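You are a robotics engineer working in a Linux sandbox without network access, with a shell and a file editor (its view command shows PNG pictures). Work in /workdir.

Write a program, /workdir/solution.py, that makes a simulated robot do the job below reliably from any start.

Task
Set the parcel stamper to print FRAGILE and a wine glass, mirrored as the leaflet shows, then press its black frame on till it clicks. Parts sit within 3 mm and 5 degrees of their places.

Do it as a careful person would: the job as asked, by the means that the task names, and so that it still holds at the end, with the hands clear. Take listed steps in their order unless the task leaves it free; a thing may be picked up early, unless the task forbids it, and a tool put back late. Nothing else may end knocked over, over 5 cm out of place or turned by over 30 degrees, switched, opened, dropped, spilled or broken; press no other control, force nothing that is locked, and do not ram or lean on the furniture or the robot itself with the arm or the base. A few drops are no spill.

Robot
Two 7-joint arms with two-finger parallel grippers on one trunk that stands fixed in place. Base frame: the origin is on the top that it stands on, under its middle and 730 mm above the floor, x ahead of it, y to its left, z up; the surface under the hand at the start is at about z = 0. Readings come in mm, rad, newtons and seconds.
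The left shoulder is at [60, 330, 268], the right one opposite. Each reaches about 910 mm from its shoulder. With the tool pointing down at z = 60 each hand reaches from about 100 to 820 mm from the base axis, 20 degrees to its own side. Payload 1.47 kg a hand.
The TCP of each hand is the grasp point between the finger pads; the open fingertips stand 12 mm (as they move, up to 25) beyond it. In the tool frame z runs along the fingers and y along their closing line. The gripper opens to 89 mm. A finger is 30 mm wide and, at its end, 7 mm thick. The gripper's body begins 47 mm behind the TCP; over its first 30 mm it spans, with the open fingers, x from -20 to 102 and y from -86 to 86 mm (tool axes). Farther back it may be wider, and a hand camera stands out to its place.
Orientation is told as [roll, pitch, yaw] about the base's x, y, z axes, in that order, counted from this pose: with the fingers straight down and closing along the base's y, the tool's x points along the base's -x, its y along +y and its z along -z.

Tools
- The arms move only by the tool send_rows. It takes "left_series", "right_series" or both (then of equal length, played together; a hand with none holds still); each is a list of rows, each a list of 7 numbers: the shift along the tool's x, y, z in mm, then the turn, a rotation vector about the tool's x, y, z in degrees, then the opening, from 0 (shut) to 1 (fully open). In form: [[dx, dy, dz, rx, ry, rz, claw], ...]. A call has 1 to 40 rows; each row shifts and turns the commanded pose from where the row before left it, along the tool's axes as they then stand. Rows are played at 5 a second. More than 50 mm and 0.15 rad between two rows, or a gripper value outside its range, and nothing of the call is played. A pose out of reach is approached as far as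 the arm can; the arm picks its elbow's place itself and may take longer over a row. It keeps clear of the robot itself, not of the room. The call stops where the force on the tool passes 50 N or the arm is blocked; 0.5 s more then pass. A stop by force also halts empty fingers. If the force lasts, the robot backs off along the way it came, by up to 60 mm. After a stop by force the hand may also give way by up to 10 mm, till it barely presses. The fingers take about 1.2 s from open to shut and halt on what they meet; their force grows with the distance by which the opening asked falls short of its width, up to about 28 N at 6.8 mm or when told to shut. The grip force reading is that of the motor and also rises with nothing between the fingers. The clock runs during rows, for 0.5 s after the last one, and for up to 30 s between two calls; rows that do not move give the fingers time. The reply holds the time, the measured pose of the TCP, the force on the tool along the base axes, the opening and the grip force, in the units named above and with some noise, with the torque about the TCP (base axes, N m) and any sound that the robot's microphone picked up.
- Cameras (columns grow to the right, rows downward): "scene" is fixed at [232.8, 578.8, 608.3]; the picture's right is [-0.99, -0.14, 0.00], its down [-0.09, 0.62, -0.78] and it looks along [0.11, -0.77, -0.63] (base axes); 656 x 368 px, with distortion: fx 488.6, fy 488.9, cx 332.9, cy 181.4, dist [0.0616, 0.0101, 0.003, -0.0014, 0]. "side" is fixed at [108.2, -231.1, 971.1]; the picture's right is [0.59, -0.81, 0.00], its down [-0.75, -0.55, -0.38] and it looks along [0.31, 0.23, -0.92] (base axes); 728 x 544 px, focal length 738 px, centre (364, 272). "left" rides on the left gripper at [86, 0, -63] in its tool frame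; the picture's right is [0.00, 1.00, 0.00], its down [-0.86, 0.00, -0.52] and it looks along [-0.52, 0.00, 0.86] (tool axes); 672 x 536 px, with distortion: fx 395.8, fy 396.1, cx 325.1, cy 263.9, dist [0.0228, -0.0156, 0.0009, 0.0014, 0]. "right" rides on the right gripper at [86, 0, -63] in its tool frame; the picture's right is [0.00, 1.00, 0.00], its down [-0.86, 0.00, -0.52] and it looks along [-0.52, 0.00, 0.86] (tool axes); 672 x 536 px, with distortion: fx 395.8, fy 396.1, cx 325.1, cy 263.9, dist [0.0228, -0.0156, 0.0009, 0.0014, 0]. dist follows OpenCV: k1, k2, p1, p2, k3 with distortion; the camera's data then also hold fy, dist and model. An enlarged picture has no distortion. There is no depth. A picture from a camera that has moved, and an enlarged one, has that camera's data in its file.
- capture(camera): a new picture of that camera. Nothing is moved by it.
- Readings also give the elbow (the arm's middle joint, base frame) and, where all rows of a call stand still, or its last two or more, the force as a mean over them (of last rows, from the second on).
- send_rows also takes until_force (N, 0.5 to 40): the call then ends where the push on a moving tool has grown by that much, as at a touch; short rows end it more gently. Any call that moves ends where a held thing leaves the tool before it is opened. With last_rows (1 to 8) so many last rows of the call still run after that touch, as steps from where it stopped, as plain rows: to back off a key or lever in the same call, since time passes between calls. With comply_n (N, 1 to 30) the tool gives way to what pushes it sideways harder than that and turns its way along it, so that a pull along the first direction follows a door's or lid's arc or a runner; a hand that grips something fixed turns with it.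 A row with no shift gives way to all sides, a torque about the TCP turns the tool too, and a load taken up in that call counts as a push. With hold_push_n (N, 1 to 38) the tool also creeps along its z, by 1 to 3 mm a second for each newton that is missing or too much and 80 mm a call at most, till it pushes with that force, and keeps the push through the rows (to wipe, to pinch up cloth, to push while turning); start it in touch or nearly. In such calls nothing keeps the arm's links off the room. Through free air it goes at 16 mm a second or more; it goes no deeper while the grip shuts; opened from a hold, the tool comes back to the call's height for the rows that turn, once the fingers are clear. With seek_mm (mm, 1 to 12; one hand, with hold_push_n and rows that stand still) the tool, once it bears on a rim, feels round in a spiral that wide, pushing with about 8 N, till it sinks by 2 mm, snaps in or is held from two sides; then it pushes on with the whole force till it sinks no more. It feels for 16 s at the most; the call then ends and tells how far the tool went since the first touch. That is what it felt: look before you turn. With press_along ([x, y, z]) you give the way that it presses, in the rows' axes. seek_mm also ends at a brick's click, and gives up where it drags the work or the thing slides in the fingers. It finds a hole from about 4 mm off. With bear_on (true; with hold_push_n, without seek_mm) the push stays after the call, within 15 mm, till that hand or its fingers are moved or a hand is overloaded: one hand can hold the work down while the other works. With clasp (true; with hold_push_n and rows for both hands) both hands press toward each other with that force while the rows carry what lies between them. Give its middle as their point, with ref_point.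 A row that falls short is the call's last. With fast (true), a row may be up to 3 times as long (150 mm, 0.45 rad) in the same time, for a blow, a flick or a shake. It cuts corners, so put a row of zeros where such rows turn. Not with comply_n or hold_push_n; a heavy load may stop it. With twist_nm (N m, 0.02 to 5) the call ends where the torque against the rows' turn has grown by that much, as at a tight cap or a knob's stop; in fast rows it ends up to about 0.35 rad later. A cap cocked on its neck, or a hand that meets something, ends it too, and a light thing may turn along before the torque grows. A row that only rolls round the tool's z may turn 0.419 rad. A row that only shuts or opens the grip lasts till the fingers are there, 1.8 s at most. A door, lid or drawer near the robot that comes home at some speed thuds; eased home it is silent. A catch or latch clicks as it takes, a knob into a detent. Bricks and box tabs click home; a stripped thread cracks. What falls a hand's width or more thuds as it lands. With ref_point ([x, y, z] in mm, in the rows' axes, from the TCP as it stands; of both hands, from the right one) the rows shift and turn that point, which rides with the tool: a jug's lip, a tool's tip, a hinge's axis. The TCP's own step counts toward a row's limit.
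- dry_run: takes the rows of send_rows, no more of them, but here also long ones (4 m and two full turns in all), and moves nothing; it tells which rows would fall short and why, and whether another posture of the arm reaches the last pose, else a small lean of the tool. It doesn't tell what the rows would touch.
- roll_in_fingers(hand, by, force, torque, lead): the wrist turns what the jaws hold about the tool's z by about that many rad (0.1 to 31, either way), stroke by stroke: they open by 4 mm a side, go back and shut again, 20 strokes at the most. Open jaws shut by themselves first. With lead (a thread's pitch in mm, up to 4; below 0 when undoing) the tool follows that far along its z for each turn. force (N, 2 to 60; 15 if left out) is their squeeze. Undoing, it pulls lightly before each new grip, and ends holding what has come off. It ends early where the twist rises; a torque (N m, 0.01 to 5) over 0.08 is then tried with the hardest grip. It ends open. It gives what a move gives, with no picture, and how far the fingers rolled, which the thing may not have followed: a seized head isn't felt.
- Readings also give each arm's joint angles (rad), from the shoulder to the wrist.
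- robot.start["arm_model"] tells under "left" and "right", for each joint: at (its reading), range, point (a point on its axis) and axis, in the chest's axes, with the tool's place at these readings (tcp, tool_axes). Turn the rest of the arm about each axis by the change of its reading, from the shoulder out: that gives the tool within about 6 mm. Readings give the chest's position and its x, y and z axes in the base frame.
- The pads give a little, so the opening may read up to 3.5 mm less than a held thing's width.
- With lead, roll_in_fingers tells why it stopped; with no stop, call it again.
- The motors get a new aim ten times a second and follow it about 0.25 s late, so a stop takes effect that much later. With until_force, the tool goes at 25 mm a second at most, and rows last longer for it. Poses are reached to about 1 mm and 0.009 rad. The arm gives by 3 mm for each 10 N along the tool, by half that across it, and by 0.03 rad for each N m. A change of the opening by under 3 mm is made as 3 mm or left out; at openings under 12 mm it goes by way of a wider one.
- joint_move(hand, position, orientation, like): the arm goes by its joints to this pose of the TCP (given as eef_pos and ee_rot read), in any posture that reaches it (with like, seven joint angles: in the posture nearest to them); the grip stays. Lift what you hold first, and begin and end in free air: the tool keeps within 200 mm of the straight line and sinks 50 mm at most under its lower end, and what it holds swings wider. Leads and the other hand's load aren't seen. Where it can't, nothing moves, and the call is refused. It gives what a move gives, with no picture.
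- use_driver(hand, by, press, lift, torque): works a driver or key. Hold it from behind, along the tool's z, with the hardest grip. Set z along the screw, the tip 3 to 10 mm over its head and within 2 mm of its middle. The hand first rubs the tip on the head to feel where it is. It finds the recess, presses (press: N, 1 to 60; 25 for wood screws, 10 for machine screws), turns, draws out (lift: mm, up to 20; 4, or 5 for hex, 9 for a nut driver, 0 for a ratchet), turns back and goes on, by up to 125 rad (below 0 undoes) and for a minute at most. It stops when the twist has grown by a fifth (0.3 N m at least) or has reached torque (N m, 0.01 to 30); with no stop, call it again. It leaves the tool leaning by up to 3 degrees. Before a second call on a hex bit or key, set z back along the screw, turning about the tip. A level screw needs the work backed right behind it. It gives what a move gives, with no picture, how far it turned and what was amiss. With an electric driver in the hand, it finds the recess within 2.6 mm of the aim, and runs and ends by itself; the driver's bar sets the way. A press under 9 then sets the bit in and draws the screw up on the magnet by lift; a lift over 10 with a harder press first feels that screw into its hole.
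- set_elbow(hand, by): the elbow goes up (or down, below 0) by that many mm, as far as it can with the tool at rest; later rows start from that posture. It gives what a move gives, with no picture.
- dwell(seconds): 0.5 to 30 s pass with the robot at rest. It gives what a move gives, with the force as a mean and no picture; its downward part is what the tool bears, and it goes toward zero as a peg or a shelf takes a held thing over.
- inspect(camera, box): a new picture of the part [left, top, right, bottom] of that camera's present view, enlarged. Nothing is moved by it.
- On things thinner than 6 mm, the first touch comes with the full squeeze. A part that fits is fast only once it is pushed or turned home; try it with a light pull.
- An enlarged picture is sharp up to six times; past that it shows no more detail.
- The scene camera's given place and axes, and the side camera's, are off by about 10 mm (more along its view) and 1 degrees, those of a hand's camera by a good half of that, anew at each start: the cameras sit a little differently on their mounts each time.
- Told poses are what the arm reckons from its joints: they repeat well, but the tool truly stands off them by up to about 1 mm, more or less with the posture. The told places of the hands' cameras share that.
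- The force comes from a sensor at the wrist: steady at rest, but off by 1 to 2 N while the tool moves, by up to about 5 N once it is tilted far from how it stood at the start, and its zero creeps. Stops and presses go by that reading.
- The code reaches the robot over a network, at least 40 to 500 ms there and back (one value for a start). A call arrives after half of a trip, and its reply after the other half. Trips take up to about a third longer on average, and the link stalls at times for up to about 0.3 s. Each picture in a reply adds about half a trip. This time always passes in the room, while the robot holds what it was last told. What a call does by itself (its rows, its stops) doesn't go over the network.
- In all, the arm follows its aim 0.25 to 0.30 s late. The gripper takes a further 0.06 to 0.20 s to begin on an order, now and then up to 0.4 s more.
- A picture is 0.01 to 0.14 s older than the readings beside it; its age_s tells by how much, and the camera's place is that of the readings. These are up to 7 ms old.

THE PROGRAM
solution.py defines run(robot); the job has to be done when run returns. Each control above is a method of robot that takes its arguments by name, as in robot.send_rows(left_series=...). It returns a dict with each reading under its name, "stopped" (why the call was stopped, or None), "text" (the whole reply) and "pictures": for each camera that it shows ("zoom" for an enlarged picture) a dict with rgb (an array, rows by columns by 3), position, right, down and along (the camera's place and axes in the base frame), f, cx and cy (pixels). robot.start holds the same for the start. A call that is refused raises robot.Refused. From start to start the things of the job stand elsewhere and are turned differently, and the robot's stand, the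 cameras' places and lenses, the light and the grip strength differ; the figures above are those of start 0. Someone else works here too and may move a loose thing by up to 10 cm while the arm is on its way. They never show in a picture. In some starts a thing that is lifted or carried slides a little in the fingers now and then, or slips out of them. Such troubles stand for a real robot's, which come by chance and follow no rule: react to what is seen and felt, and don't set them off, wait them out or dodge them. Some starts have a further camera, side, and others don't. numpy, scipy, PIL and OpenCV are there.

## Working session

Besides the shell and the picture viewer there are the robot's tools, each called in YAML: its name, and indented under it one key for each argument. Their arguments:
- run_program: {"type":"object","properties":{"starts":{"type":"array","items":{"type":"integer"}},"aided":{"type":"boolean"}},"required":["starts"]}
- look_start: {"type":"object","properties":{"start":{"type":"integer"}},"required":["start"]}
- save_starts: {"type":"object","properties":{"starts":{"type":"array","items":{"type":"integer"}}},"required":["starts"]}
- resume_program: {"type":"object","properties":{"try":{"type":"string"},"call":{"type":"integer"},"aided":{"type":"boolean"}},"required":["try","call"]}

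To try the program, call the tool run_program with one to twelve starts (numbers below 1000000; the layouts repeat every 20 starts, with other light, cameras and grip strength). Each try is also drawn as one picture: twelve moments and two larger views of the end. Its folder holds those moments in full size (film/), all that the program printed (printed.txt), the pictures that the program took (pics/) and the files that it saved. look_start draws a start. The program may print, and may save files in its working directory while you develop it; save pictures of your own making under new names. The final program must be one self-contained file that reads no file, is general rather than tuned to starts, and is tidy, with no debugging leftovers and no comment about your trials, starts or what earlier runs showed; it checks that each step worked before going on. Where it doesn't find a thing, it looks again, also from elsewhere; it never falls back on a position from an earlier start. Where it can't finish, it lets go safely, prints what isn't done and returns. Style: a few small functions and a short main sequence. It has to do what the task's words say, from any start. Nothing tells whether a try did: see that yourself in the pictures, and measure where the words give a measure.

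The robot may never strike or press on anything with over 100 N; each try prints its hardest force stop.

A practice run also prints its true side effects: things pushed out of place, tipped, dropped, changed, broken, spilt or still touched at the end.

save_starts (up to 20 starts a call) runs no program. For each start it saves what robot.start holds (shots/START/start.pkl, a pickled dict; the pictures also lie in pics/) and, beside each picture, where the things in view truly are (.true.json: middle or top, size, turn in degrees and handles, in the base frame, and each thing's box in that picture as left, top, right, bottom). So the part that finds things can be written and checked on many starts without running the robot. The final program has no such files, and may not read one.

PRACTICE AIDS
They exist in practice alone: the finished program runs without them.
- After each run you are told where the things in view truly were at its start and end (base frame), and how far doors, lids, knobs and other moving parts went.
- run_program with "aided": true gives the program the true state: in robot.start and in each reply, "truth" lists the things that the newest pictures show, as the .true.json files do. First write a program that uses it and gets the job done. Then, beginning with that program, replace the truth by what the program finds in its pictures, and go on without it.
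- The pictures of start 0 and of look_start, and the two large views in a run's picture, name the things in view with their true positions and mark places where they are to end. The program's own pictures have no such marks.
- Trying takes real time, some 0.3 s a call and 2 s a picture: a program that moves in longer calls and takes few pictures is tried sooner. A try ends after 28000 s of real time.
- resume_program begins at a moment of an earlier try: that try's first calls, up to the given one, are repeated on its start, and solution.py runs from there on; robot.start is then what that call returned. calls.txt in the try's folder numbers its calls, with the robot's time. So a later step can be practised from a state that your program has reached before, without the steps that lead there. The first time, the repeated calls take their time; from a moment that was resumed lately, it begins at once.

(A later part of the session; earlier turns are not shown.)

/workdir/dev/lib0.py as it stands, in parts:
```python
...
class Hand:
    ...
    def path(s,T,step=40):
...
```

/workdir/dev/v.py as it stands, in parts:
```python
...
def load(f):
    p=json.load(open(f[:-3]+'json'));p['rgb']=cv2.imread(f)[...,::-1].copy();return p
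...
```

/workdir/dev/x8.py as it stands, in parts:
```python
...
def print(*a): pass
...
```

View /workdir/dev/m1.png

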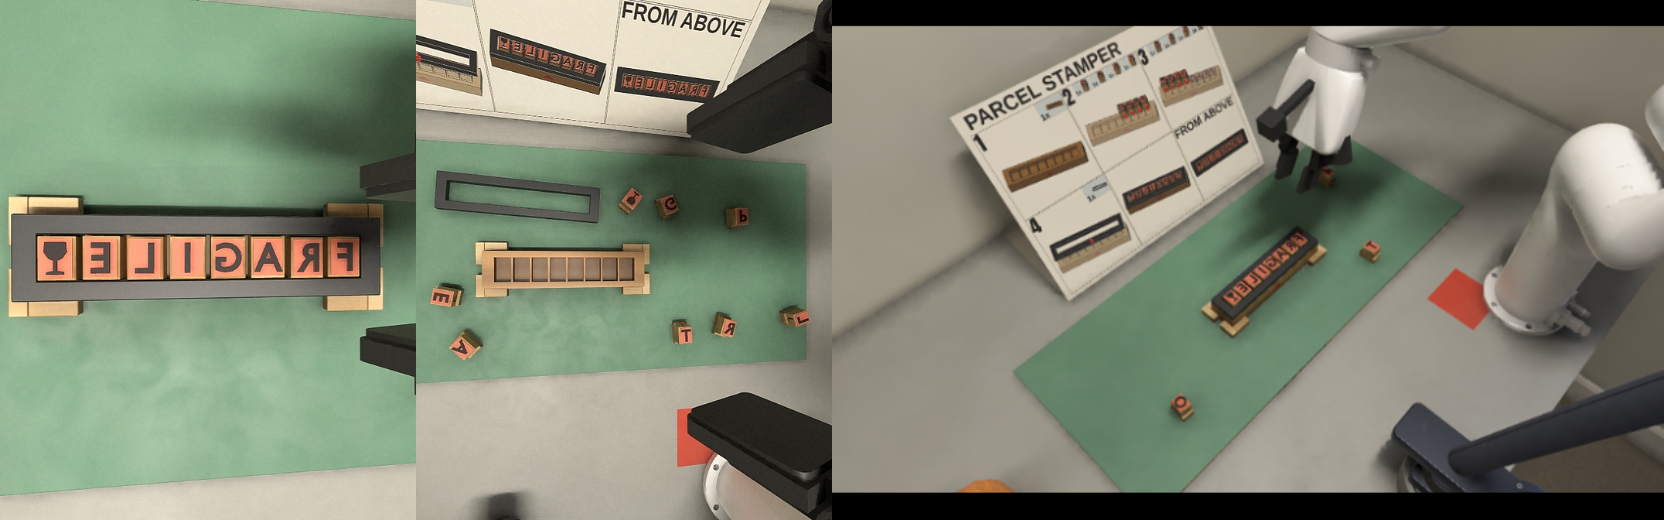

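run_program:
  starts: [13000,14006,15008,16010,17013,18015,19016,20018]

```text
start 13000: the program ran to its end; ended at 383 s after 300 calls; force stops 0; side effects: none; picture: runs/030_start13000/film.png
truly, at the start (base frame, mm): letter f block middle [473.0, 25.0, 21.0], turned -63.0 degrees; letter r block middle [374.0, -379.0, 21.0], turned 67.0 degrees; letter a block middle [476.0, 189.0, 21.0], turned 98.0 degrees; letter g block middle [492.0, -314.0, 21.0], turned -1.0 degrees; letter i block middle [398.0, 127.0, 21.0], turned 175.0 degrees; letter l block middle [242.0, -436.0, 21.0], turned 180.0 degrees; letter e block middle [331.0, 42.0, 21.0], turned -140.0 degrees; wine glass block middle [329.0, -257.0, 21.0], turned -69.0 degrees; retaining frame middle [462.0, -130.0, 12.0], turned -90.0 degrees; letter o block middle [302.0, 100.0, 21.0], turned -94.0 degrees; type holder middle [362.0, -130.0, 19.0], turned -90.0 degrees; green work board middle [372.0, -130.0, 9.0], turned -90.0 degrees; orange t-shirt middle [340.0, 391.0, 31.0], its own corners (two of the hem, then the upper outer ends) [[353.0, 357.0, 7.0], [357.0, 384.0, 1.0], [425.0, 449.0, 1.0], [238.0, 363.0, 1.0]], the middle of its top edge [322.0, 435.0, 2.0], 21% lying open; letter t block middle [277.0, -280.0, 21.0], turned -87.0 degrees; leaflet middle [649.0, -121.0, 133.0], turned -91.0 degrees; letter p block middle [432.0, -360.0, 21.0], turned 94.0 degrees
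truly, at the end (base frame, mm): letter f block middle [362.0, -203.0, 35.0], turned -90.0 degrees; letter r block middle [362.0, -181.0, 35.0], turned -90.0 degrees; letter a block middle [362.0, -160.0, 35.0], turned -90.0 degrees; letter g block middle [362.0, -140.0, 35.0], turned -90.0 degrees; letter i block middle [362.0, -119.0, 35.0], turned 90.0 degrees; letter l block middle [361.0, -97.0, 35.0], turned -90.0 degrees; letter e block middle [361.0, -77.0, 35.0], turned -90.0 degrees; wine glass block middle [362.0, -55.0, 35.0], turned -90.0 degrees; retaining frame middle [362.0, -129.0, 38.0], turned 90.0 degrees; type holder middle [362.0, -129.0, 19.0], turned -90.0 degrees; green work board middle [372.0, -130.0, 9.0], turned -90.0 degrees; letter t block middle [277.0, -280.0, 21.0], turned -87.0 degrees; letter p block middle [432.0, -360.0, 21.0], turned 94.0 degrees; leaflet middle [649.0, -121.0, 133.0], turned -91.0 degrees; red tape gun middle [251.0, 634.0, 29.0], turned 10.0 degrees; orange t-shirt middle [340.0, 391.0, 31.0], its own corners (two of the hem, then the upper outer ends) [[353.0, 357.0, 7.0], [357.0, 384.0, 1.0], [425.0, 449.0, 1.0], [238.0, 363.0, 1.0]], the middle of its top edge [322.0, 435.0, 2.0], 21% lying open
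Done: FRAGILE and the wine glass are set, and the frame has clicked.

start 14006: the program ran to its end; ended at 376 s after 302 calls; force stops 0; side effects: none; picture: runs/030_start14006/film.png
truly, at the start (base frame, mm): letter f block middle [342.0, -95.0, 21.0], turned 161.0 degrees; letter r block middle [385.0, -460.0, 21.0], turned 155.0 degrees; letter a block middle [473.0, 61.0, 21.0], turned -92.0 degrees; letter g block middle [461.0, -408.0, 21.0], turned 179.0 degrees; letter i block middle [293.0, -51.0, 21.0], turned 9.0 degrees; letter l block middle [327.0, -549.0, 21.0], turned -93.0 degrees; letter e block middle [350.0, -51.0, 21.0], turned -5.0 degrees; wine glass block middle [419.0, -380.0, 21.0], turned -129.0 degrees; retaining frame middle [462.0, -156.0, 12.0], turned -118.0 degrees; letter o block middle [302.0, 0.0, 21.0], turned -94.0 degrees; orange t-shirt middle [340.0, 291.0, 31.0], its own corners (two of the hem, then the upper outer ends) [[353.0, 257.0, 7.0], [357.0, 284.0, 1.0], [425.0, 349.0, 1.0], [238.0, 263.0, 1.0]], the middle of its top edge [322.0, 335.0, 2.0], 21% lying open; letter p block middle [432.0, -460.0, 21.0], turned 94.0 degrees; letter t block middle [277.0, -380.0, 21.0], turned -87.0 degrees; leaflet middle [637.0, -230.0, 133.0], turned -90.0 degrees; type holder middle [362.0, -230.0, 19.0], turned -90.0 degrees; green work board middle [372.0, -230.0, 9.0], turned -90.0 degrees
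truly, at the end (base frame, mm): letter f block middle [362.0, -304.0, 35.0], turned -90.0 degrees; letter r block middle [361.0, -283.0, 35.0], turned -90.0 degrees; letter a block middle [362.0, -262.0, 35.0], turned -90.0 degrees; letter g block middle [361.0, -241.0, 35.0], turned -90.0 degrees; letter i block middle [361.0, -220.0, 35.0], turned 90.0 degrees; letter l block middle [362.0, -199.0, 35.0], turned -90.0 degrees; letter e block middle [362.0, -178.0, 35.0], turned -90.0 degrees; wine glass block middle [362.0, -157.0, 35.0], turned -90.0 degrees; retaining frame middle [362.0, -230.0, 38.0], turned 90.0 degrees; type holder middle [362.0, -230.0, 19.0], turned -90.0 degrees; green work board middle [372.0, -230.0, 9.0], turned -90.0 degrees; letter t block middle [277.0, -380.0, 21.0], turned -87.0 degrees; letter p block middle [432.0, -460.0, 21.0], turned 94.0 degrees; leaflet middle [637.0, -230.0, 133.0], turned -90.0 degrees; red tape gun middle [251.0, 534.0, 29.0], turned 10.0 degrees; letter o block middle [302.0, 0.0, 21.0], turned -94.0 degrees
Done: FRAGILE and the wine glass are set, and the frame has clicked.

start 15008: the program ran to its end; ended at 403 s after 316 calls; force stops 0; side effects: none; picture: runs/030_start15008/film.png
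truly, at the start (base frame, mm): letter f block middle [477.0, 17.0, 21.0], turned 146.0 degrees; letter r block middle [344.0, -413.0, 21.0], turned -25.0 degrees; letter a block middle [302.0, 11.0, 21.0], turned 24.0 degrees; letter g block middle [455.0, -315.0, 21.0], turned 98.0 degrees; letter i block middle [347.0, 141.0, 21.0], turned 34.0 degrees; letter l block middle [335.0, -465.0, 21.0], turned 161.0 degrees; letter e block middle [381.0, 22.0, 21.0], turned -12.0 degrees; wine glass block middle [512.0, -310.0, 21.0], turned -51.0 degrees; retaining frame middle [460.0, -128.0, 12.0], turned -105.0 degrees; type holder middle [362.0, -180.0, 19.0], turned -90.0 degrees; green work board middle [372.0, -180.0, 9.0], turned -90.0 degrees; leaflet middle [637.0, -180.0, 133.0], turned -90.0 degrees; letter t block middle [277.0, -330.0, 21.0], turned -87.0 degrees; letter p block middle [432.0, -410.0, 21.0], turned 94.0 degrees; letter o block middle [302.0, 50.0, 21.0], turned -94.0 degrees; orange t-shirt middle [340.0, 341.0, 31.0], its own corners (two of the hem, then the upper outer ends) [[353.0, 307.0, 7.0], [357.0, 334.0, 1.0], [425.0, 399.0, 1.0], [238.0, 313.0, 1.0]], the middle of its top edge [322.0, 385.0, 2.0], 21% lying open
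truly, at the end (base frame, mm): letter f block middle [362.0, -253.0, 35.0], turned -90.0 degrees; letter r block middle [361.0, -231.0, 35.0], turned -90.0 degrees; letter a block middle [361.0, -211.0, 35.0], turned -90.0 degrees; letter g block middle [361.0, -189.0, 35.0], turned -90.0 degrees; letter i block middle [361.0, -168.0, 35.0], turned -90.0 degrees; letter l block middle [362.0, -148.0, 35.0], turned -90.0 degrees; letter e block middle [361.0, -126.0, 35.0], turned -90.0 degrees; wine glass block middle [361.0, -106.0, 35.0], turned -90.0 degrees; retaining frame middle [362.0, -179.0, 38.0], turned 90.0 degrees; type holder middle [362.0, -179.0, 19.0], turned -90.0 degrees; green work board middle [372.0, -180.0, 9.0], turned -90.0 degrees; letter t block middle [277.0, -330.0, 21.0], turned -87.0 degrees; letter p block middle [432.0, -410.0, 21.0], turned 94.0 degrees; leaflet middle [637.0, -180.0, 133.0], turned -90.0 degrees; letter o block middle [302.0, 50.0, 21.0], turned -94.0 degrees; orange t-shirt middle [340.0, 341.0, 31.0], its own corners (two of the hem, then the upper outer ends) [[353.0, 307.0, 7.0], [357.0, 334.0, 1.0], [425.0, 399.0, 1.0], [238.0, 313.0, 1.0]], the middle of its top edge [322.0, 385.0, 2.0], 21% lying open
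Done: FRAGILE and the wine glass are set, and the frame has clicked.

start 16010: the program ran to its end; ended at 446 s after 302 calls; force stops 0; side effects: none; picture: runs/030_start16010/film.png
truly, at the start (base frame, mm): letter f block middle [505.0, 22.0, 21.0], turned 27.0 degrees; letter r block middle [278.0, -395.0, 21.0], turned -143.0 degrees; letter a block middle [472.0, 131.0, 21.0], turned -146.0 degrees; letter g block middle [388.0, -353.0, 21.0], turned 32.0 degrees; letter i block middle [400.0, 125.0, 21.0], turned -111.0 degrees; letter l block middle [302.0, -521.0, 21.0], turned 35.0 degrees; letter e block middle [422.0, 22.0, 21.0], turned -122.0 degrees; wine glass block middle [478.0, -376.0, 21.0], turned 159.0 degrees; retaining frame middle [470.0, -165.0, 12.0], turned -80.0 degrees; type holder middle [362.0, -180.0, 19.0], turned -90.0 degrees; green work board middle [372.0, -180.0, 9.0], turned -90.0 degrees; leaflet middle [640.0, -165.0, 133.0], turned -92.0 degrees; letter o block middle [302.0, 50.0, 21.0], turned -94.0 degrees; letter t block middle [277.0, -330.0, 21.0], turned -87.0 degrees; letter p block middle [432.0, -410.0, 21.0], turned 94.0 degrees; orange t-shirt middle [340.0, 341.0, 31.0], its own corners (two of the hem, then the upper outer ends) [[353.0, 307.0, 7.0], [357.0, 334.0, 1.0], [425.0, 399.0, 1.0], [238.0, 313.0, 1.0]], the middle of its top edge [322.0, 385.0, 2.0], 21% lying open
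truly, at the end (base frame, mm): letter f block middle [362.0, -253.0, 35.0], turned -90.0 degrees; letter r block middle [362.0, -232.0, 35.0], turned -90.0 degrees; letter a block middle [362.0, -211.0, 35.0], turned -90.0 degrees; letter g block middle [361.0, -190.0, 35.0], turned -90.0 degrees; letter i block middle [362.0, -169.0, 35.0], turned 90.0 degrees; letter l block middle [362.0, -148.0, 35.0], turned -90.0 degrees; letter e block middle [362.0, -127.0, 35.0], turned -90.0 degrees; wine glass block middle [362.0, -106.0, 35.0], turned -90.0 degrees; retaining frame middle [362.0, -179.0, 38.0], turned 90.0 degrees; type holder middle [362.0, -179.0, 19.0], turned -90.0 degrees; green work board middle [372.0, -180.0, 9.0], turned -90.0 degrees; letter t block middle [277.0, -330.0, 21.0], turned -87.0 degrees; letter p block middle [432.0, -410.0, 21.0], turned 94.0 degrees; leaflet middle [640.0, -165.0, 133.0], turned -92.0 degrees; red tape gun middle [251.0, 584.0, 29.0], turned 10.0 degrees; letter o block middle [302.0, 50.0, 21.0], turned -94.0 degrees
Done: FRAGILE and the wine glass are set, and the frame has clicked.

start 17013: the program ran to its end; ended at 518 s after 299 calls; force stops 0; side effects: none; picture: runs/030_start17013/film.png
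truly, at the start (base frame, mm): letter f block middle [503.0, 15.0, 21.0], turned -171.0 degrees; letter r block middle [311.0, -251.0, 21.0], turned 30.0 degrees; letter a block middle [240.0, 43.0, 21.0], turned -171.0 degrees; letter g block middle [346.0, -338.0, 21.0], turned -65.0 degrees; letter i block middle [242.0, 87.0, 21.0], turned 62.0 degrees; letter l block middle [263.0, -476.0, 21.0], turned 28.0 degrees; letter e block middle [364.0, 17.0, 21.0], turned -148.0 degrees; wine glass block middle [414.0, -287.0, 21.0], turned -17.0 degrees; retaining frame middle [454.0, -120.0, 12.0], turned -111.0 degrees; type holder middle [362.0, -180.0, 19.0], turned -90.0 degrees; green work board middle [372.0, -180.0, 9.0], turned -90.0 degrees; letter o block middle [302.0, 50.0, 21.0], turned -94.0 degrees; leaflet middle [648.0, -168.0, 133.0], turned -91.0 degrees; orange t-shirt middle [340.0, 341.0, 31.0], its own corners (two of the hem, then the upper outer ends) [[353.0, 307.0, 7.0], [357.0, 334.0, 1.0], [425.0, 399.0, 1.0], [238.0, 313.0, 1.0]], the middle of its top edge [322.0, 385.0, 2.0], 21% lying open; letter t block middle [277.0, -330.0, 21.0], turned -87.0 degrees; letter p block middle [432.0, -410.0, 21.0], turned 94.0 degrees
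truly, at the end (base frame, mm): letter f block middle [362.0, -252.0, 35.0], turned -90.0 degrees; letter r block middle [362.0, -232.0, 35.0], turned -90.0 degrees; letter a block middle [362.0, -211.0, 35.0], turned -90.0 degrees; letter g block middle [362.0, -189.0, 35.0], turned -90.0 degrees; letter i block middle [362.0, -169.0, 35.0], turned -91.0 degrees; letter l block middle [362.0, -147.0, 35.0], turned -90.0 degrees; letter e block middle [362.0, -126.0, 35.0], turned -90.0 degrees; wine glass block middle [362.0, -105.0, 35.0], turned -90.0 degrees; retaining frame middle [362.0, -179.0, 38.0], turned 90.0 degrees; type holder middle [362.0, -179.0, 19.0], turned -90.0 degrees; green work board middle [372.0, -180.0, 9.0], turned -90.0 degrees; letter t block middle [277.0, -330.0, 21.0], turned -87.0 degrees; letter p block middle [432.0, -410.0, 21.0], turned 94.0 degrees; red tape gun middle [251.0, 584.0, 29.0], turned 10.0 degrees; leaflet middle [648.0, -168.0, 133.0], turned -91.0 degrees; orange t-shirt middle [340.0, 341.0, 31.0], its own corners (two of the hem, then the upper outer ends) [[353.0, 307.0, 7.0], [357.0, 334.0, 1.0], [425.0, 399.0, 1.0], [238.0, 313.0, 1.0]], the middle of its top edge [322.0, 385.0, 2.0], 21% lying open
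truly, parts that move: brown carton right top flap turns from 90 (shut) to 0 (open) degrees: -0 at the start, -0 to -0 on the way, -0 at the end
Done: FRAGILE and the wine glass are set, and the frame has clicked.

start 18015: the program ran to its end; ended at 631 s after 445 calls; force stops 0; side effects: none; picture: runs/030_start18015/film.png
truly, at the start (base frame, mm): letter f block middle [452.0, 21.0, 21.0], turned 5.0 degrees; letter r block middle [216.0, -381.0, 18.0], turned 98.0 degrees; letter a block middle [298.0, -132.0, 21.0], turned 116.0 degrees; letter g block middle [391.0, -325.0, 21.0], turned -3.0 degrees; letter i block middle [242.0, 56.0, 21.0], turned 178.0 degrees; letter l block middle [313.0, -524.0, 21.0], turned -155.0 degrees; letter e block middle [441.0, -50.0, 21.0], turned 68.0 degrees; wine glass block middle [340.0, -305.0, 21.0], turned 172.0 degrees; retaining frame middle [462.0, -180.0, 12.0], turned -90.0 degrees; type holder middle [362.0, -180.0, 19.0], turned -90.0 degrees; green work board middle [372.0, -180.0, 9.0], turned -90.0 degrees; letter t block middle [277.0, -330.0, 21.0], turned -87.0 degrees; letter o block middle [302.0, 50.0, 21.0], turned -94.0 degrees; letter p block middle [432.0, -410.0, 21.0], turned 94.0 degrees; leaflet middle [644.0, -147.0, 133.0], turned -91.0 degrees; orange t-shirt middle [340.0, 341.0, 31.0], its own corners (two of the hem, then the upper outer ends) [[353.0, 307.0, 7.0], [357.0, 334.0, 1.0], [425.0, 399.0, 1.0], [238.0, 313.0, 1.0]], the middle of its top edge [322.0, 385.0, 2.0], 21% lying open
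truly, at the end (base frame, mm): letter f block middle [362.0, -254.0, 35.0], turned -90.0 degrees; letter r block middle [362.0, -233.0, 35.0], turned -90.0 degrees; letter a block middle [362.0, -212.0, 35.0], turned -90.0 degrees; letter g block middle [362.0, -191.0, 35.0], turned -90.0 degrees; letter i block middle [362.0, -170.0, 35.0], turned -90.0 degrees; letter l block middle [362.0, -149.0, 35.0], turned -90.0 degrees; letter e block middle [362.0, -128.0, 35.0], turned -90.0 degrees; wine glass block middle [362.0, -107.0, 35.0], turned -90.0 degrees; retaining frame middle [362.0, -180.0, 38.0], turned 90.0 degrees; type holder middle [362.0, -180.0, 19.0], turned -90.0 degrees; green work board middle [372.0, -180.0, 9.0], turned -90.0 degrees; letter t block middle [277.0, -330.0, 21.0], turned -87.0 degrees; letter p block middle [432.0, -410.0, 21.0], turned 94.0 degrees; leaflet middle [644.0, -147.0, 133.0], turned -91.0 degrees; letter o block middle [302.0, 50.0, 21.0], turned -94.0 degrees; orange t-shirt middle [340.0, 341.0, 31.0], its own corners (two of the hem, then the upper outer ends) [[353.0, 307.0, 7.0], [357.0, 334.0, 1.0], [425.0, 399.0, 1.0], [238.0, 313.0, 1.0]], the middle of its top edge [322.0, 385.0, 2.0], 21% lying open
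Done: FRAGILE and the wine glass are set, and the frame has clicked.

start 19016: the program ran to its end; ended at 377 s after 302 calls; force stops 0; side effects: none; picture: runs/030_start19016/film.png
truly, at the start (base frame, mm): letter f block middle [467.0, -30.0, 21.0], turned -128.0 degrees; letter r block middle [464.0, -459.0, 21.0], turned 49.0 degrees; letter a block middle [319.0, 131.0, 21.0], turned 19.0 degrees; letter g block middle [345.0, -17.0, 21.0], turned -74.0 degrees; letter i block middle [418.0, 181.0, 18.0], turned -147.0 degrees; letter l block middle [324.0, -466.0, 21.0], turned -131.0 degrees; letter e block middle [440.0, 16.0, 21.0], turned -19.0 degrees; wine glass block middle [394.0, -327.0, 21.0], turned -114.0 degrees; retaining frame middle [462.0, -180.0, 12.0], turned -90.0 degrees; type holder middle [362.0, -180.0, 19.0], turned -90.0 degrees; leaflet middle [637.0, -177.0, 133.0], turned -89.0 degrees; green work board middle [372.0, -180.0, 9.0], turned -90.0 degrees; letter o block middle [302.0, 50.0, 21.0], turned -94.0 degrees; orange t-shirt middle [340.0, 341.0, 31.0], its own corners (two of the hem, then the upper outer ends) [[353.0, 307.0, 7.0], [357.0, 334.0, 1.0], [425.0, 399.0, 1.0], [238.0, 313.0, 1.0]], the middle of its top edge [322.0, 385.0, 2.0], 21% lying open; letter t block middle [277.0, -330.0, 21.0], turned -87.0 degrees; letter p block middle [432.0, -410.0, 21.0], turned 94.0 degrees
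truly, at the end (base frame, mm): letter f block middle [361.0, -252.0, 35.0], turned -90.0 degrees; letter r block middle [361.0, -231.0, 35.0], turned -90.0 degrees; letter a block middle [361.0, -210.0, 35.0], turned -90.0 degrees; letter g block middle [361.0, -189.0, 35.0], turned -90.0 degrees; letter i block middle [361.0, -168.0, 35.0], turned -90.0 degrees; letter l block middle [361.0, -147.0, 35.0], turned -90.0 degrees; letter e block middle [361.0, -126.0, 35.0], turned -90.0 degrees; wine glass block middle [361.0, -105.0, 35.0], turned -90.0 degrees; retaining frame middle [362.0, -179.0, 38.0], turned 90.0 degrees; type holder middle [362.0, -179.0, 19.0], turned -90.0 degrees; green work board middle [372.0, -180.0, 9.0], turned -90.0 degrees; letter t block middle [277.0, -330.0, 21.0], turned -87.0 degrees; letter p block middle [432.0, -410.0, 21.0], turned 94.0 degrees; leaflet middle [637.0, -177.0, 133.0], turned -89.0 degrees; letter o block middle [302.0, 50.0, 21.0], turned -94.0 degrees; orange t-shirt middle [340.0, 341.0, 31.0], its own corners (two of the hem, then the upper outer ends) [[353.0, 307.0, 7.0], [357.0, 334.0, 1.0], [425.0, 399.0, 1.0], [238.0, 313.0, 1.0]], the middle of its top edge [322.0, 385.0, 2.0], 21% lying open
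Done: FRAGILE and the wine glass are set, and the frame has clicked.

start 20018: the program ran to its end; ended at 411 s after 304 calls; force stops 0; side effects: none; picture: runs/030_start20018/film.png
truly, at the start (base frame, mm): letter f block middle [460.0, 14.0, 21.0], turned 141.0 degrees; letter r block middle [438.0, -472.0, 21.0], turned -151.0 degrees; letter a block middle [274.0, 2.0, 21.0], turned -169.0 degrees; letter g block middle [327.0, -55.0, 21.0], turned -50.0 degrees; letter i block middle [416.0, 118.0, 21.0], turned -21.0 degrees; letter l block middle [291.0, -452.0, 21.0], turned 174.0 degrees; letter e block middle [326.0, -5.0, 21.0], turned 122.0 degrees; wine glass block middle [428.0, -345.0, 21.0], turned -139.0 degrees; retaining frame middle [462.0, -180.0, 12.0], turned -90.0 degrees; type holder middle [362.0, -180.0, 19.0], turned -90.0 degrees; green work board middle [372.0, -180.0, 9.0], turned -90.0 degrees; letter o block middle [302.0, 50.0, 21.0], turned -94.0 degrees; letter t block middle [277.0, -330.0, 21.0], turned -87.0 degrees; leaflet middle [648.0, -171.0, 133.0], turned -90.0 degrees; orange t-shirt middle [340.0, 341.0, 31.0], its own corners (two of the hem, then the upper outer ends) [[353.0, 307.0, 7.0], [357.0, 334.0, 1.0], [425.0, 399.0, 1.0], [238.0, 313.0, 1.0]], the middle of its top edge [322.0, 385.0, 2.0], 21% lying open; letter p block middle [432.0, -410.0, 21.0], turned 94.0 degrees
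truly, at the end (base frame, mm): letter f block middle [363.0, -254.0, 35.0], turned -90.0 degrees; letter r block middle [363.0, -233.0, 35.0], turned -90.0 degrees; letter a block middle [363.0, -212.0, 35.0], turned -90.0 degrees; letter g block middle [363.0, -191.0, 35.0], turned -90.0 degrees; letter i block middle [363.0, -170.0, 35.0], turned 90.0 degrees; letter l block middle [363.0, -149.0, 35.0], turned -90.0 degrees; letter e block middle [363.0, -128.0, 35.0], turned -90.0 degrees; wine glass block middle [363.0, -107.0, 35.0], turned -90.0 degrees; retaining frame middle [363.0, -180.0, 38.0], turned 90.0 degrees; type holder middle [363.0, -180.0, 19.0], turned -90.0 degrees; green work board middle [372.0, -180.0, 9.0], turned -90.0 degrees; letter t block middle [277.0, -330.0, 21.0], turned -87.0 degrees; letter p block middle [432.0, -410.0, 21.0], turned 94.0 degrees; red tape gun middle [251.0, 584.0, 29.0], turned 10.0 degrees; leaflet middle [648.0, -171.0, 133.0], turned -90.0 degrees; letter o block middle [302.0, 50.0, 21.0], turned -94.0 degrees
truly, parts that move: brown carton right top flap turns from 90 (shut) to 0 (open) degrees: -0 at the start, -0 to -0 on the way, -0 at the end
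Done: FRAGILE and the wine glass are set, and the frame has clicked.
```

```bash
cd /workdir && cmp solution.py dev/final_029.py && echo same && wc -l solution.py && ls -d runs/029_* runs/030_* && for d in runs/029_* runs/030_*; do echo "== $d"; cat $d/printed.txt | head -20; wc -l $d/calls.txt; done
```

```text
same
1026 solution.py
runs/029_start10002
runs/029_start1005
runs/029_start11003
runs/029_start12004
runs/029_start2009
runs/029_start3012
runs/029_start4019
runs/029_start5007
runs/029_start6011
runs/029_start7014
runs/029_start8017
runs/029_start9001
runs/030_start13000
runs/030_start14006
runs/030_start15008
runs/030_start16010
runs/030_start17013
runs/030_start18015
runs/030_start19016
runs/030_start20018
== runs/029_start10002
Done: FRAGILE and the wine glass are set, and the frame has clicked.
301 runs/029_start10002/calls.txt
== runs/029_start1005
Done: FRAGILE and the wine glass are set, and the frame has clicked.
462 runs/029_start1005/calls.txt
== runs/029_start11003
Done: FRAGILE and the wine glass are set, and the frame has clicked.
335 runs/029_start11003/calls.txt
== runs/029_start12004
Done: FRAGILE and the wine glass are set, and the frame has clicked.
305 runs/029_start12004/calls.txt
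== runs/029_start2009
Done: FRAGILE and the wine glass are set, and the frame has clicked.
374 runs/029_start2009/calls.txt
== runs/029_start3012
Done: FRAGILE and the wine glass are set, and the frame has clicked.
371 runs/029_start3012/calls.txt
== runs/029_start4019
Done: FRAGILE and the wine glass are set, and the frame has clicked.
355 runs/029_start4019/calls.txt
== runs/029_start5007
Done: FRAGILE and the wine glass are set, and the frame has clicked.
304 runs/029_start5007/calls.txt
== runs/029_start6011
Done: FRAGILE and the wine glass are set, and the frame has clicked.
303 runs/029_start6011/calls.txt
== runs/029_start7014
Done: FRAGILE and the wine glass are set, and the frame has clicked.
306 runs/029_start7014/calls.txt
== runs/029_start8017
Done: FRAGILE and the wine glass are set, and the frame has clicked.
377 runs/029_start8017/calls.txt
== runs/029_start9001
Done: FRAGILE and the wine glass are set, and the frame has clicked.
477 runs/029_start9001/calls.txt
== runs/030_start13000
Done: FRAGILE and the wine glass are set, and the frame has clicked.
300 runs/030_start13000/calls.txt
== runs/030_start14006
Done: FRAGILE and the wine glass are set, and the frame has clicked.
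302 runs/030_start14006/calls.txt
== runs/030_start15008
Done: FRAGILE and the wine glass are set, and the frame has clicked.
316 runs/030_start15008/calls.txt
== runs/030_start16010
Done: FRAGILE and the wine glass are set, and the frame has clicked.
302 runs/030_start16010/calls.txt
== runs/030_start17013
Done: FRAGILE and the wine glass are set, and the frame has clicked.
299 runs/030_start17013/calls.txt
== runs/030_start18015
Done: FRAGILE and the wine glass are set, and the frame has clicked.
445 runs/030_start18015/calls.txt
== runs/030_start19016
Done: FRAGILE and the wine glass are set, and the frame has clicked.
302 runs/030_start19016/calls.txt
== runs/030_start20018
Done: FRAGILE and the wine glass are set, and the frame has clicked.
304 runs/030_start20018/calls.txt
```

```bash
cd /workdir && d=$(ls -d runs/029_*9001*); ls $d; head -40 $d/calls.txt; ls $d/pics | head -30; grep -n "open(\|pickle\|truth\|np.load\|imread\|imwrite" solution.py
```

```text
calls.txt
film
film.png
pics
printed.txt
solution.py
1 0.1 s dry_run
2 2.8 s send_rows
3 2.9 s dry_run
4 6.1 s send_rows
5 6.2 s inspect
6 6.8 s dry_run
7 9.8 s send_rows
8 9.9 s inspect
9 10.4 s dry_run
10 13.4 s send_rows
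11 13.5 s inspect
12 14.0 s dry_run
13 17.1 s send_rows
14 17.2 s inspect
15 17.6 s dry_run
16 20.6 s send_rows
17 20.8 s inspect
18 21.2 s dry_run
19 26.7 s send_rows
20 26.8 s inspect
21 27.4 s inspect
22 28.1 s inspect
23 28.8 s inspect
24 29.5 s inspect
25 30.3 s dry_run
26 32.2 s send_rows
27 32.3 s inspect
28 32.5 s inspect
29 33.2 s inspect
30 34.0 s inspect
31 34.7 s inspect
32 35.4 s dry_run
33 39.2 s send_rows
34 39.4 s inspect
35 39.5 s inspect
36 40.3 s inspect
37 41.0 s inspect
38 43.3 s send_rows
39 45.1 s joint_move
40 46.8 s send_rows
000_left.json
000_left.png
000_right.json
000_right.png
000_scene.json
000_scene.png
000_side.json
000_side.png
006_zoom.json
006_zoom.png
009_zoom.json
009_zoom.png
013_zoom.json
013_zoom.png
016_zoom.json
016_zoom.png
020_zoom.json
020_zoom.png
024_zoom.json
024_zoom.png
025_zoom.json
025_zoom.png
026_zoom.json
026_zoom.png
027_zoom.json
027_zoom.png
028_zoom.json
028_zoom.png
032_zoom.json
032_zoom.png
```

```bash
cd /workdir && grep -n "^def \|^class \|^    def " solution.py && sed -n '/^def pick/,$p' solution.py | head -420
```

```text
22:def pose(x=0, y=0, z=0, rx=0, ry=0, rz=0):
27:def placed(position, axes):
33:def numbers(matrix):
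38:def carried(matrix, points):
42:def heading(vector):
46:def lean(matrix):
51:def differs(a, b, mm, degrees):
61:def slab(material, *levels, at=(0, 0)):
67:class Shape:
70:    def __init__(self, spacing, *pieces):
107:def arc(x, y, rx, ry, first, last):
128:def resting(shape, turn):
145:def told_place(shot):
149:def tint(rgb):
155:class Picture:
158:    def __init__(self, shot, mount_error, cast):
169:    def pixels(self, points):
173:    def point(self, pixel, z):
178:    def scale(self, points):
182:    def hide(self, corners, margin=1.0):
188:    def cover(self, shape, where):
192:    def outlines(self, shape, where):
199:def paint(outlines, size, zoom=1, corner=0):
207:def sampled(image, pixels):
212:def search(shape, guesses, picture, reach, grain=1.0):
235:def find_edges(shape, where, picture, reach):
268:def refine(shape, guess, picture, freedom, reaches=(2.5, 1.5, 0.8, 0.4)):
275:    def moved(change):
278:    def misses(change):
295:def best_fit(shape, families, picture, reach, freedom, grain=1.0):
304:def sign_template(strokes):
313:def read_sign(where, picture):
333:def fingertip(gap):
337:def hand_boxes(gap):
346:def box_corners(boxes):
352:def between(start, end, twist):
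360:class Hand:
363:    def __init__(self, robot, side):
372:    def note(self, reply):
379:    def series(self, steps):
382:    def play(self, steps, **options):
394:    def move(self, *waypoints, stride=40, **options):
404:    def grip(self, opening):
408:    def raised(self, tool, bench):
416:    def holds(self):
421:    def twists(self, target):
428:    def route(self, bench, target, *onward):
439:    def follow(self, route):
442:    def travel(self, bench, target, *onward):
447:    def swing(self, target):
456:    def home(self, bench):
470:    def viewpoint(self, point, distance, yaw, slant):
475:    def shoot(self, point=None, radius=0):
486:    def look(self, point=None, radius=0, depth=30):
497:class Unfinished(Exception):
501:class Bench:
504:    def __init__(self):
508:    def unread(self):
511:    def along(self, point):
514:    def ground(self, points):
521:    def others(self, name=None):
525:    def space(self, points):
530:    def mask(self, picture, name=None):
538:def fit_holder(picture, guess):
545:def find_holder(hand, bench):
561:def solve_mount(sightings, holder):
563:    def poses(values):
566:    def misses(values):
575:def calibrate(hand, bench):
592:def strays(picture):
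605:def settled(shape, where, picture, bench):
615:def identify(hand, bench, spot):
626:def spot_frame(bench, picture, middle):
639:def survey(hand, bench, along):
658:def view_holder(hand, bench):
672:def spot_lump(hand, bench, before):
681:def find(hand, bench, name, before):
701:def grasp(cost, width, turn, pitch, along, height):
726:def room(tool, gaps, bench, name=None):
738:def awkwardness(hand, tool, bench):
747:def grasps(hand, bench, name, shape, where, tried=(), limit=np.inf):
758:def plan_grasp(hand, bench, name, tried):
768:def draw_clear(hand, bench, where):
788:def make_way(hand, bench, name):
797:def sight(hand, bench, name):
811:def pick(hand, bench, name, tried):
834:def let_go(hand, opening):
840:def fit_load(shape, tool, held, picture):
848:def measure_load(hand, bench, name):
864:def free_spots(bench):
870:def release_pose(hand):
882:def set_down(hand, bench):
884:    def is_free(tool):
889:    def cost(tool):
908:def fits(hand, bench, name):
919:def lower(hand, bench, name):
941:def is_seated(hand, bench, name):
954:def put(hand, bench, name):
969:def clicked(hand):
973:def press_frame(hand, bench):
993:def job(robot, hand, bench):
1007:def give_up(hand, bench):
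1019:def run(robot):
def pick(hand, bench, name, tried):
    """One attempt to take a thing. tried lists the grasps that have failed since the last one that held."""
    hand.home(bench)
    if not (plan := plan_grasp(hand, bench, name, tried)):
        return make_way(hand, bench, name)
    number, opening, route = plan
    tried.append(number)
    hand.grip(opening)
    if not hand.follow(route) or bench.things[name][0] is not LUMP and not sight(hand, bench, name):
        return
    shape, where = bench.things.pop(name)
    _, width, offset = GRASPS[shape][number]
    if hand.move(where @ offset @ pose(z=-40)):
        hand.move(where @ offset, stride=3, until_force=6)
    if not differs(hand.tool, where @ offset, 4, 2):
        hand.grip(0)
        hand.load = shape, inv(offset)
    if hand.holds() and hand.gap < width + 2 and hand.move(pose(z=30) @ hand.aim, stride=15):
        tried.clear()
    else:
        let_go(hand, opening)


def let_go(hand, opening):
    hand.load = None
    hand.grip(opening)
    hand.move(hand.aim @ pose(z=-40))


def fit_load(shape, tool, held, picture):
    """Fit a held thing, which may have slid or swung between the fingers. Returns (quality, pose)."""
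    slides = list(itertools.product(range(-3, 10, 3), (-20, -10, -4, 0, 4, 10, 20)))
    guesses = [[tool @ pose(x, 0, z + 20, ry=turn) @ pose(z=-20) @ held for z, turn in slides] for x in range(-6, 7, 3)]
    closing = abs(held[1, :3])
    return best_fit(shape, [[tool @ held], *guesses], picture, 0, np.r_[4 - 3 * closing, 0.3 + 6 * closing])


def measure_load(hand, bench, name):
    """Carry the load to the board beside its seat and see how it sits in the fingers. Tells whether that was seen."""
    shape, held = hand.load
    behind = shape is FRAME and carried(inv(bench.holder), hand.tool[:3, 3])[1] > 0
    turns = [180 * (held[0, 0] < 0)] if abs(held[0, 0]) > 0.95 else [0, 180]
    station = min((bench.holder @ pose(SEATS[name][0, 3], 75 if behind else -75, rz=turn) @ pose(rx=180) for turn in turns),
                  key=hand.twists)
    if shape is LUMP or not hand.travel(bench, station) or not hand.holds():
        return False
    picture = hand.look(carried(hand.tool @ held, shape.corners.mean(0)), 30 if shape is BLOCK else 150, depth=1)
    quality, seen = fit_load(shape, hand.tool, held, picture)
    if quality > 0.45:
        hand.load = shape, inv(hand.tool) @ seen
    return quality > 0.45


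def free_spots(bench):
    """Places on the board that are near the holder and have room around them."""
    spots = carried(bench.holder, [(x, y, 0) for x in range(-270, 271, 45) for y in range(-100, 101, 25)])
    return spots[np.argsort(norm(spots - bench.holder[:3, 3], axis=1) / 20 - np.minimum(bench.space(spots), 65))][:14]


def release_pose(hand):
    """The tool's pose over the origin that brings the load down nearly upright, or else on its side."""
    shape, held = hand.load
    options = []
    for pitch in range(-66, 67, 3):
        tool = resting(shape, pose(ry=pitch) @ DOWN @ held) @ inv(held)
        fall = max(0, 1.5 - carried(tool, box_corners(hand_boxes(hand.gap)))[..., 2].min())
        tilt = lean(tool @ held)
        options.append((min(tilt, 32 + abs(tilt - 95)) + 4 * fall, pose(z=fall) @ tool))
    return min(options, key=lambda option: option[0])[1]


def set_down(hand, bench):
    """Put the load on the board, at a new place and turn from which it can be taken in a better way."""
    def is_free(tool):
        load = carried(tool @ held, shape.points)
        on_board = (bench.ground(load) == BOARD_TOP).all()
        return on_board and bench.space(load).min() > 8 and room(tool, (hand.gap, opening), bench) > 1

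    def cost(tool):
        following = grasps(hand, bench, None, shape, tool @ held, limit=6)
        repeats = sum(not differs(tool, earlier, 60, 20) for earlier in bench.releases)
        return awkwardness(hand, tool, bench) + (following[0][0] if following else 10) + 2 * repeats

    (shape, held), opening, release = hand.load, hand.gap + 9, release_pose(hand)
    tools = [pose(*spot, rz=yaw) @ release for spot in free_spots(bench) for yaw in range(-90, 270, 45)]
    for tool in sorted(filter(is_free, tools), key=cost):
        if hand.travel(bench, tool, tool) and hand.move(pose(z=12) @ tool):
            bench.releases.append(tool)
            hand.move(pose(z=-48) @ tool, stride=1.6, until_force=4)
            let_go(hand, opening)
        if not hand.holds():
            return
    raise Unfinished("there is no room to set a part down")


# ---------------------------------------------------------------- the job

def fits(hand, bench, name):
    """Whether the load can go to its seat as it is held. What looks the same either way round may be turned."""
    shape, held = hand.load
    for held in [held, held @ pose(rz=180)] if name in ("I", "frame") else [held]:
        tool = bench.holder @ SEATS[name] @ inv(held)
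        if lean(tool) > 150 and room(tool, (hand.gap, hand.gap + 8), bench) > 0.7 and hand.twists(tool)[0][0] < 170:
            hand.load = shape, held
            return True
    return False


def lower(hand, bench, name):
    """One attempt to lower the load onto its seat. It is let go only when it is well in; tells whether it was."""
    shape, held = hand.load
    target = bench.holder @ SEATS[name] @ inv(held)
    if not hand.travel(bench, target, target):
        return False
    picture = hand.look((bench.holder @ SEATS[name])[:3, 3], 60 if shape is BLOCK else 150)
    picture.cover(shape, hand.tool @ held)
    share, holder = refine(FILLED[bench.count], bench.holder, picture, np.array([1.5, 1.5, 0.7, 0.1, 0.1, 0.3]))
    target = pose(-0.4) @ (holder if share > 0.3 else bench.holder) @ SEATS[name] @ inv(held)  # the arm gives outward
    if hand.move(pose(z=16 if shape is BLOCK else 22) @ target):
        hand.move(pose(z=-2) @ target, stride=1, until_force=10 if shape is BLOCK else 5)
        for feel in ({}, {"seek_mm": 2}):
            if hand.holds() and hand.tool[2, 3] - target[2, 3] > 5:
                hand.play([np.eye(4)] * 2, hold_push_n=12, **feel)
    if hand.holds() and hand.tool[2, 3] - target[2, 3] < 5:
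        let_go(hand, hand.gap + 8)
        return True
    hand.move(pose(z=30) @ hand.aim)
    return False


def is_seated(hand, bench, name):
    """Look down on the holder from home. Tells whether the thing is on its seat, the right way round."""
    hand.home(bench)
    seat = bench.holder @ SEATS[name]
    if name == "frame":
        quality, seen = best_fit(FRAME, [[seat]], hand.look(seat[:3, 3], 115), 6, np.array([2, 2, 2, 0.3, 0.5, 1]))
        return quality > 0.45 and not differs(seat, seen, 4, 3)
    picture = hand.look(carried(seat, (0, 0, 28)), 32)
    quality, seen = best_fit(PAD, [[seat]], picture, 5, np.array([2, 2, 1, 1, 1, 2]))
    sign, read = read_sign(seen, picture)
    return quality > 0.4 and sign == name and not differs(seat, seen if name == "I" else read, 3.5, 6)


def put(hand, bench, name):
    """Bring a block or the frame to its seat, by way of the board if it can't be taken the right way at once."""
    before, taken, tried, bench.releases = view_holder(hand, bench), None, [], []
    for _ in range(ATTEMPTS):
        if not hand.holds():
            taken = find(hand, bench, name, before)
            pick(hand, bench, taken, tried)
        if hand.holds() and measure_load(hand, bench, name) and taken == name and fits(hand, bench, name):
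            if lower(hand, bench, name) and is_seated(hand, bench, name):
                return
        elif hand.holds():
            set_down(hand, bench)
    raise Unfinished(f"{name} couldn't be put in place")


def clicked(hand):
    return hand.sounds.rfind("snap") > hand.sounds.rfind("pop")


def press_frame(hand, bench):
    """Press on both rails with the fingertips, harder and harder and giving way sideways, till the frame clicks."""
    gap = 30.5
    touch = bench.holder @ SEATS["frame"] @ pose(z=11, rz=180) @ pose(rx=180) @ pose(z=-fingertip(gap))
    for along in (0, 50, -50, 0):
        hand.grip(gap)
        if hand.travel(bench, touch @ pose(along)) and hand.move(touch @ pose(along, 0, -5)):
            rest = hand.force
            for _ in range(20):
                push = hand.force - rest
                if push[2] > (18 if clicked(hand) else 44) or abs(hand.gap - gap) > 6:
                    break
                hand.opening = hand.gap  # the fingers spread under load, and slide off if they are driven back
                hand.play([inv(hand.aim) @ pose(*0.3 * push[:2], -1.4) @ hand.aim])
            hand.move(pose(z=50) @ hand.aim)
        if clicked(hand):
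            return
    raise Unfinished("the frame didn't click")


def job(robot, hand, bench):
    Hand(robot, "left").travel(bench, pose(280, 520, 330) @ DOWN)  # out of the way
    calibrate(hand, bench)
    for along in (0, 265, -265):
        survey(hand, bench, along)
    for name in TEXT:
        put(hand, bench, name)
        bench.count += 1
    put(hand, bench, "frame")
    press_frame(hand, bench)
    if loose := [name for name in SEATS if not is_seated(hand, bench, name)]:
        raise Unfinished(f"{', '.join(loose)} didn't stay in place")


def give_up(hand, bench):
    """Put down what the hand holds, at the worst right where it is, and take the hand out of the way."""
    with contextlib.suppress(Unfinished, hand.robot.Refused):
        if hand.holds():
            set_down(hand, bench)
    with contextlib.suppress(hand.robot.Refused):
        if hand.holds():
            hand.move(pose(z=-hand.aim[2, 3]) @ hand.aim, stride=3, until_force=4)
            let_go(hand, hand.gap + 9)
        hand.home(bench)


def run(robot):
    hand, bench = Hand(robot, "right"), Bench()
    try:
        job(robot, hand, bench)
        print("Done: FRAGILE and the wine glass are set, and the frame has clicked.")
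    except (Unfinished, robot.Refused) as trouble:
        print(f"Not done, as {trouble}. Still to do: {', '.join(TEXT[bench.count:] + ['frame'])}.")
        give_up(hand, bench)
```

```bash
cd /workdir && cat runs/029_start9001/pics/006_zoom.json; echo; python3 - <<'E'
import json,glob,os
for s in ['029_start5007','029_start1005','029_start9001','030_start18015','029_start8017','029_start2009','029_start3012','029_start4019','029_start11003','030_start15008']:
    out=[]
    for f in sorted(glob.glob(f'runs/{s}/pics/*_zoom.json')):
        j=json.load(open(f))
        p=j.get('position')
        out.append((os.path.basename(f)[:3],round(p[2]),round(j.get('f',0))))
    print(s,len(out))
    print('  ',[o for o in out if o[1]>370])
E
```

```text
{"position": [348.7, -148.7, 425.9], "right": [1.0, 0.001, -0.0032], "down": [0.0014, -0.9843, 0.1766], "along": [-0.0029, -0.1766, -0.9843], "f": 397.5, "cx": 326.2, "cy": 265.3, "age_s": 0.031}
029_start5007 73
   [('006', 426, 398), ('024', 406, 398), ('025', 406, 3015), ('026', 406, 3291), ('029', 398, 398), ('030', 398, 3367), ('031', 398, 2751), ('032', 398, 3182), ('034', 398, 3031), ('035', 398, 2959), ('039', 405, 398), ('040', 406, 3230), ('041', 405, 3028), ('042', 405, 3203), ('043', 405, 3168)]
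029_start1005 102
   [('006', 426, 398), ('024', 406, 398), ('025', 406, 3457), ('026', 406, 3245), ('029', 398, 398), ('030', 398, 3600), ('032', 398, 2970), ('033', 398, 2932), ('034', 398, 3140), ('035', 398, 3230), ('039', 405, 398), ('040', 405, 3383), ('041', 405, 3377), ('042', 405, 3230), ('043', 405, 3325), ('059', 405, 398), ('060', 406, 3330), ('111', 404, 398), ('112', 403, 3234), ('136', 406, 398), ('137', 406, 3279), ('165', 406, 398), ('166', 406, 3245), ('169', 406, 398), ('170', 406, 3230), ('201', 406, 398), ('202', 406, 3279), ('231', 406, 398), ('232', 406, 3370), ('319', 406, 398), ('320', 406, 3171), ('337', 406, 398), ('339', 406, 3248), ('424', 406, 398), ('425', 406, 3370)]
029_start9001 103
   [('006', 426, 398), ('024', 406, 398), ('025', 406, 3018), ('026', 406, 2997), ('027', 406, 3387), ('028', 406, 3330), ('032', 398, 398), ('033', 398, 3326), ('034', 398, 2861), ('035', 398, 3025), ('036', 398, 3091), ('040', 406, 398), ('041', 406, 3222), ('042', 405, 3203), ('043', 405, 3248), ('198', 405, 398), ('199', 406, 3171), ('216', 406, 398), ('217', 406, 3058), ('218', 406, 3098), ('219', 406, 3034), ('245', 405, 398), ('246', 405, 3171), ('272', 406, 398), ('273', 406, 3230), ('318', 406, 398), ('319', 406, 3275), ('345', 407, 398), ('346', 407, 3209), ('372', 406, 398), ('373', 406, 3226), ('472', 406, 398)]
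030_start18015 97
   [('006', 426, 398), ('024', 406, 398), ('025', 406, 3037), ('026', 406, 3413), ('027', 406, 3367), ('028', 406, 3134), ('032', 398, 398), ('033', 398, 3008), ('034', 398, 2861), ('035', 398, 3432), ('036', 398, 3101), ('040', 405, 398), ('041', 405, 3216), ('042', 405, 3279), ('043', 405, 3206), ('059', 405, 398), ('060', 405, 3110), ('127', 406, 398), ('128', 406, 3248), ('129', 406, 3370), ('183', 406, 398), ('184', 406, 3209), ('185', 406, 3367), ('208', 406, 398), ('209', 406, 3209), ('238', 406, 398), ('239', 406, 3245), ('240', 406, 3377), ('379', 406, 398), ('380', 406, 3206)]
029_start8017 84
   [('006', 426, 398), ('024', 405, 398), ('025', 405, 3330), ('026', 405, 3226), ('029', 398, 398), ('030', 398, 2903), ('031', 398, 2782), ('033', 398, 3008), ('034', 398, 2897), ('035', 398, 3028), ('039', 405, 398), ('040', 405, 3091), ('041', 405, 3226), ('042', 405, 3168), ('043', 405, 3206), ('117', 402, 398), ('118', 402, 3008), ('146', 406, 398), ('147', 406, 3134), ('194', 406, 398), ('195', 406, 3131)]
029_start2009 83
   [('006', 426, 398), ('024', 407, 398), ('025', 407, 3497), ('028', 398, 398), ('029', 398, 3094), ('030', 398, 3094), ('031', 398, 2869), ('032', 398, 3136), ('034', 398, 3131), ('035', 398, 3094), ('036', 398, 3000), ('040', 406, 398), ('041', 406, 3271), ('042', 406, 3330), ('043', 406, 3367), ('044', 406, 3284), ('045', 406, 3284), ('122', 407, 398), ('123', 407, 3326), ('157', 407, 398), ('158', 407, 3275)]
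029_start3012 84
   [('006', 426, 398), ('024', 406, 398), ('025', 406, 3234), ('026', 406, 3000), ('027', 406, 3374), ('030', 398, 398), ('031', 398, 3493), ('032', 398, 3326), ('034', 398, 2869), ('035', 398, 3101), ('039', 405, 398), ('040', 405, 3330), ('041', 406, 3216), ('042', 406, 3245), ('043', 406, 3131), ('226', 407, 398), ('227', 406, 3209), ('243', 406, 398), ('244', 406, 3028), ('276', 406, 398), ('277', 406, 3245)]
029_start4019 81
   [('006', 426, 398), ('024', 406, 398), ('025', 406, 3147), ('026', 406, 3101), ('027', 406, 3502), ('028', 406, 3248), ('032', 399, 398), ('033', 399, 3550), ('034', 399, 2976), ('035', 399, 3230), ('036', 399, 3206), ('037', 399, 3098), ('041', 405, 398), ('042', 405, 3134), ('043', 405, 3367), ('199', 406, 398), ('200', 406, 3326), ('228', 406, 398), ('229', 406, 3374)]
029_start11003 79
   [('006', 426, 398), ('024', 407, 398), ('025', 406, 2997), ('026', 406, 3284), ('027', 406, 3226), ('030', 398, 398), ('031', 398, 3047), ('032', 398, 2780), ('034', 398, 3031), ('035', 398, 2900), ('036', 398, 3025), ('040', 405, 398), ('041', 405, 3063), ('042', 405, 3206), ('043', 405, 3168), ('129', 406, 398), ('130', 405, 3063), ('207', 406, 398), ('208', 406, 3091)]
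030_start15008 76
   [('006', 426, 398), ('024', 406, 398), ('025', 406, 3439), ('026', 406, 3428), ('029', 398, 398), ('030', 398, 2897), ('031', 398, 3132), ('032', 398, 3279), ('034', 398, 3131), ('037', 404, 398), ('038', 404, 3308), ('039', 404, 3284), ('041', 404, 3275), ('042', 404, 3226), ('043', 404, 3095), ('097', 401, 398), ('098', 402, 3182)]
```

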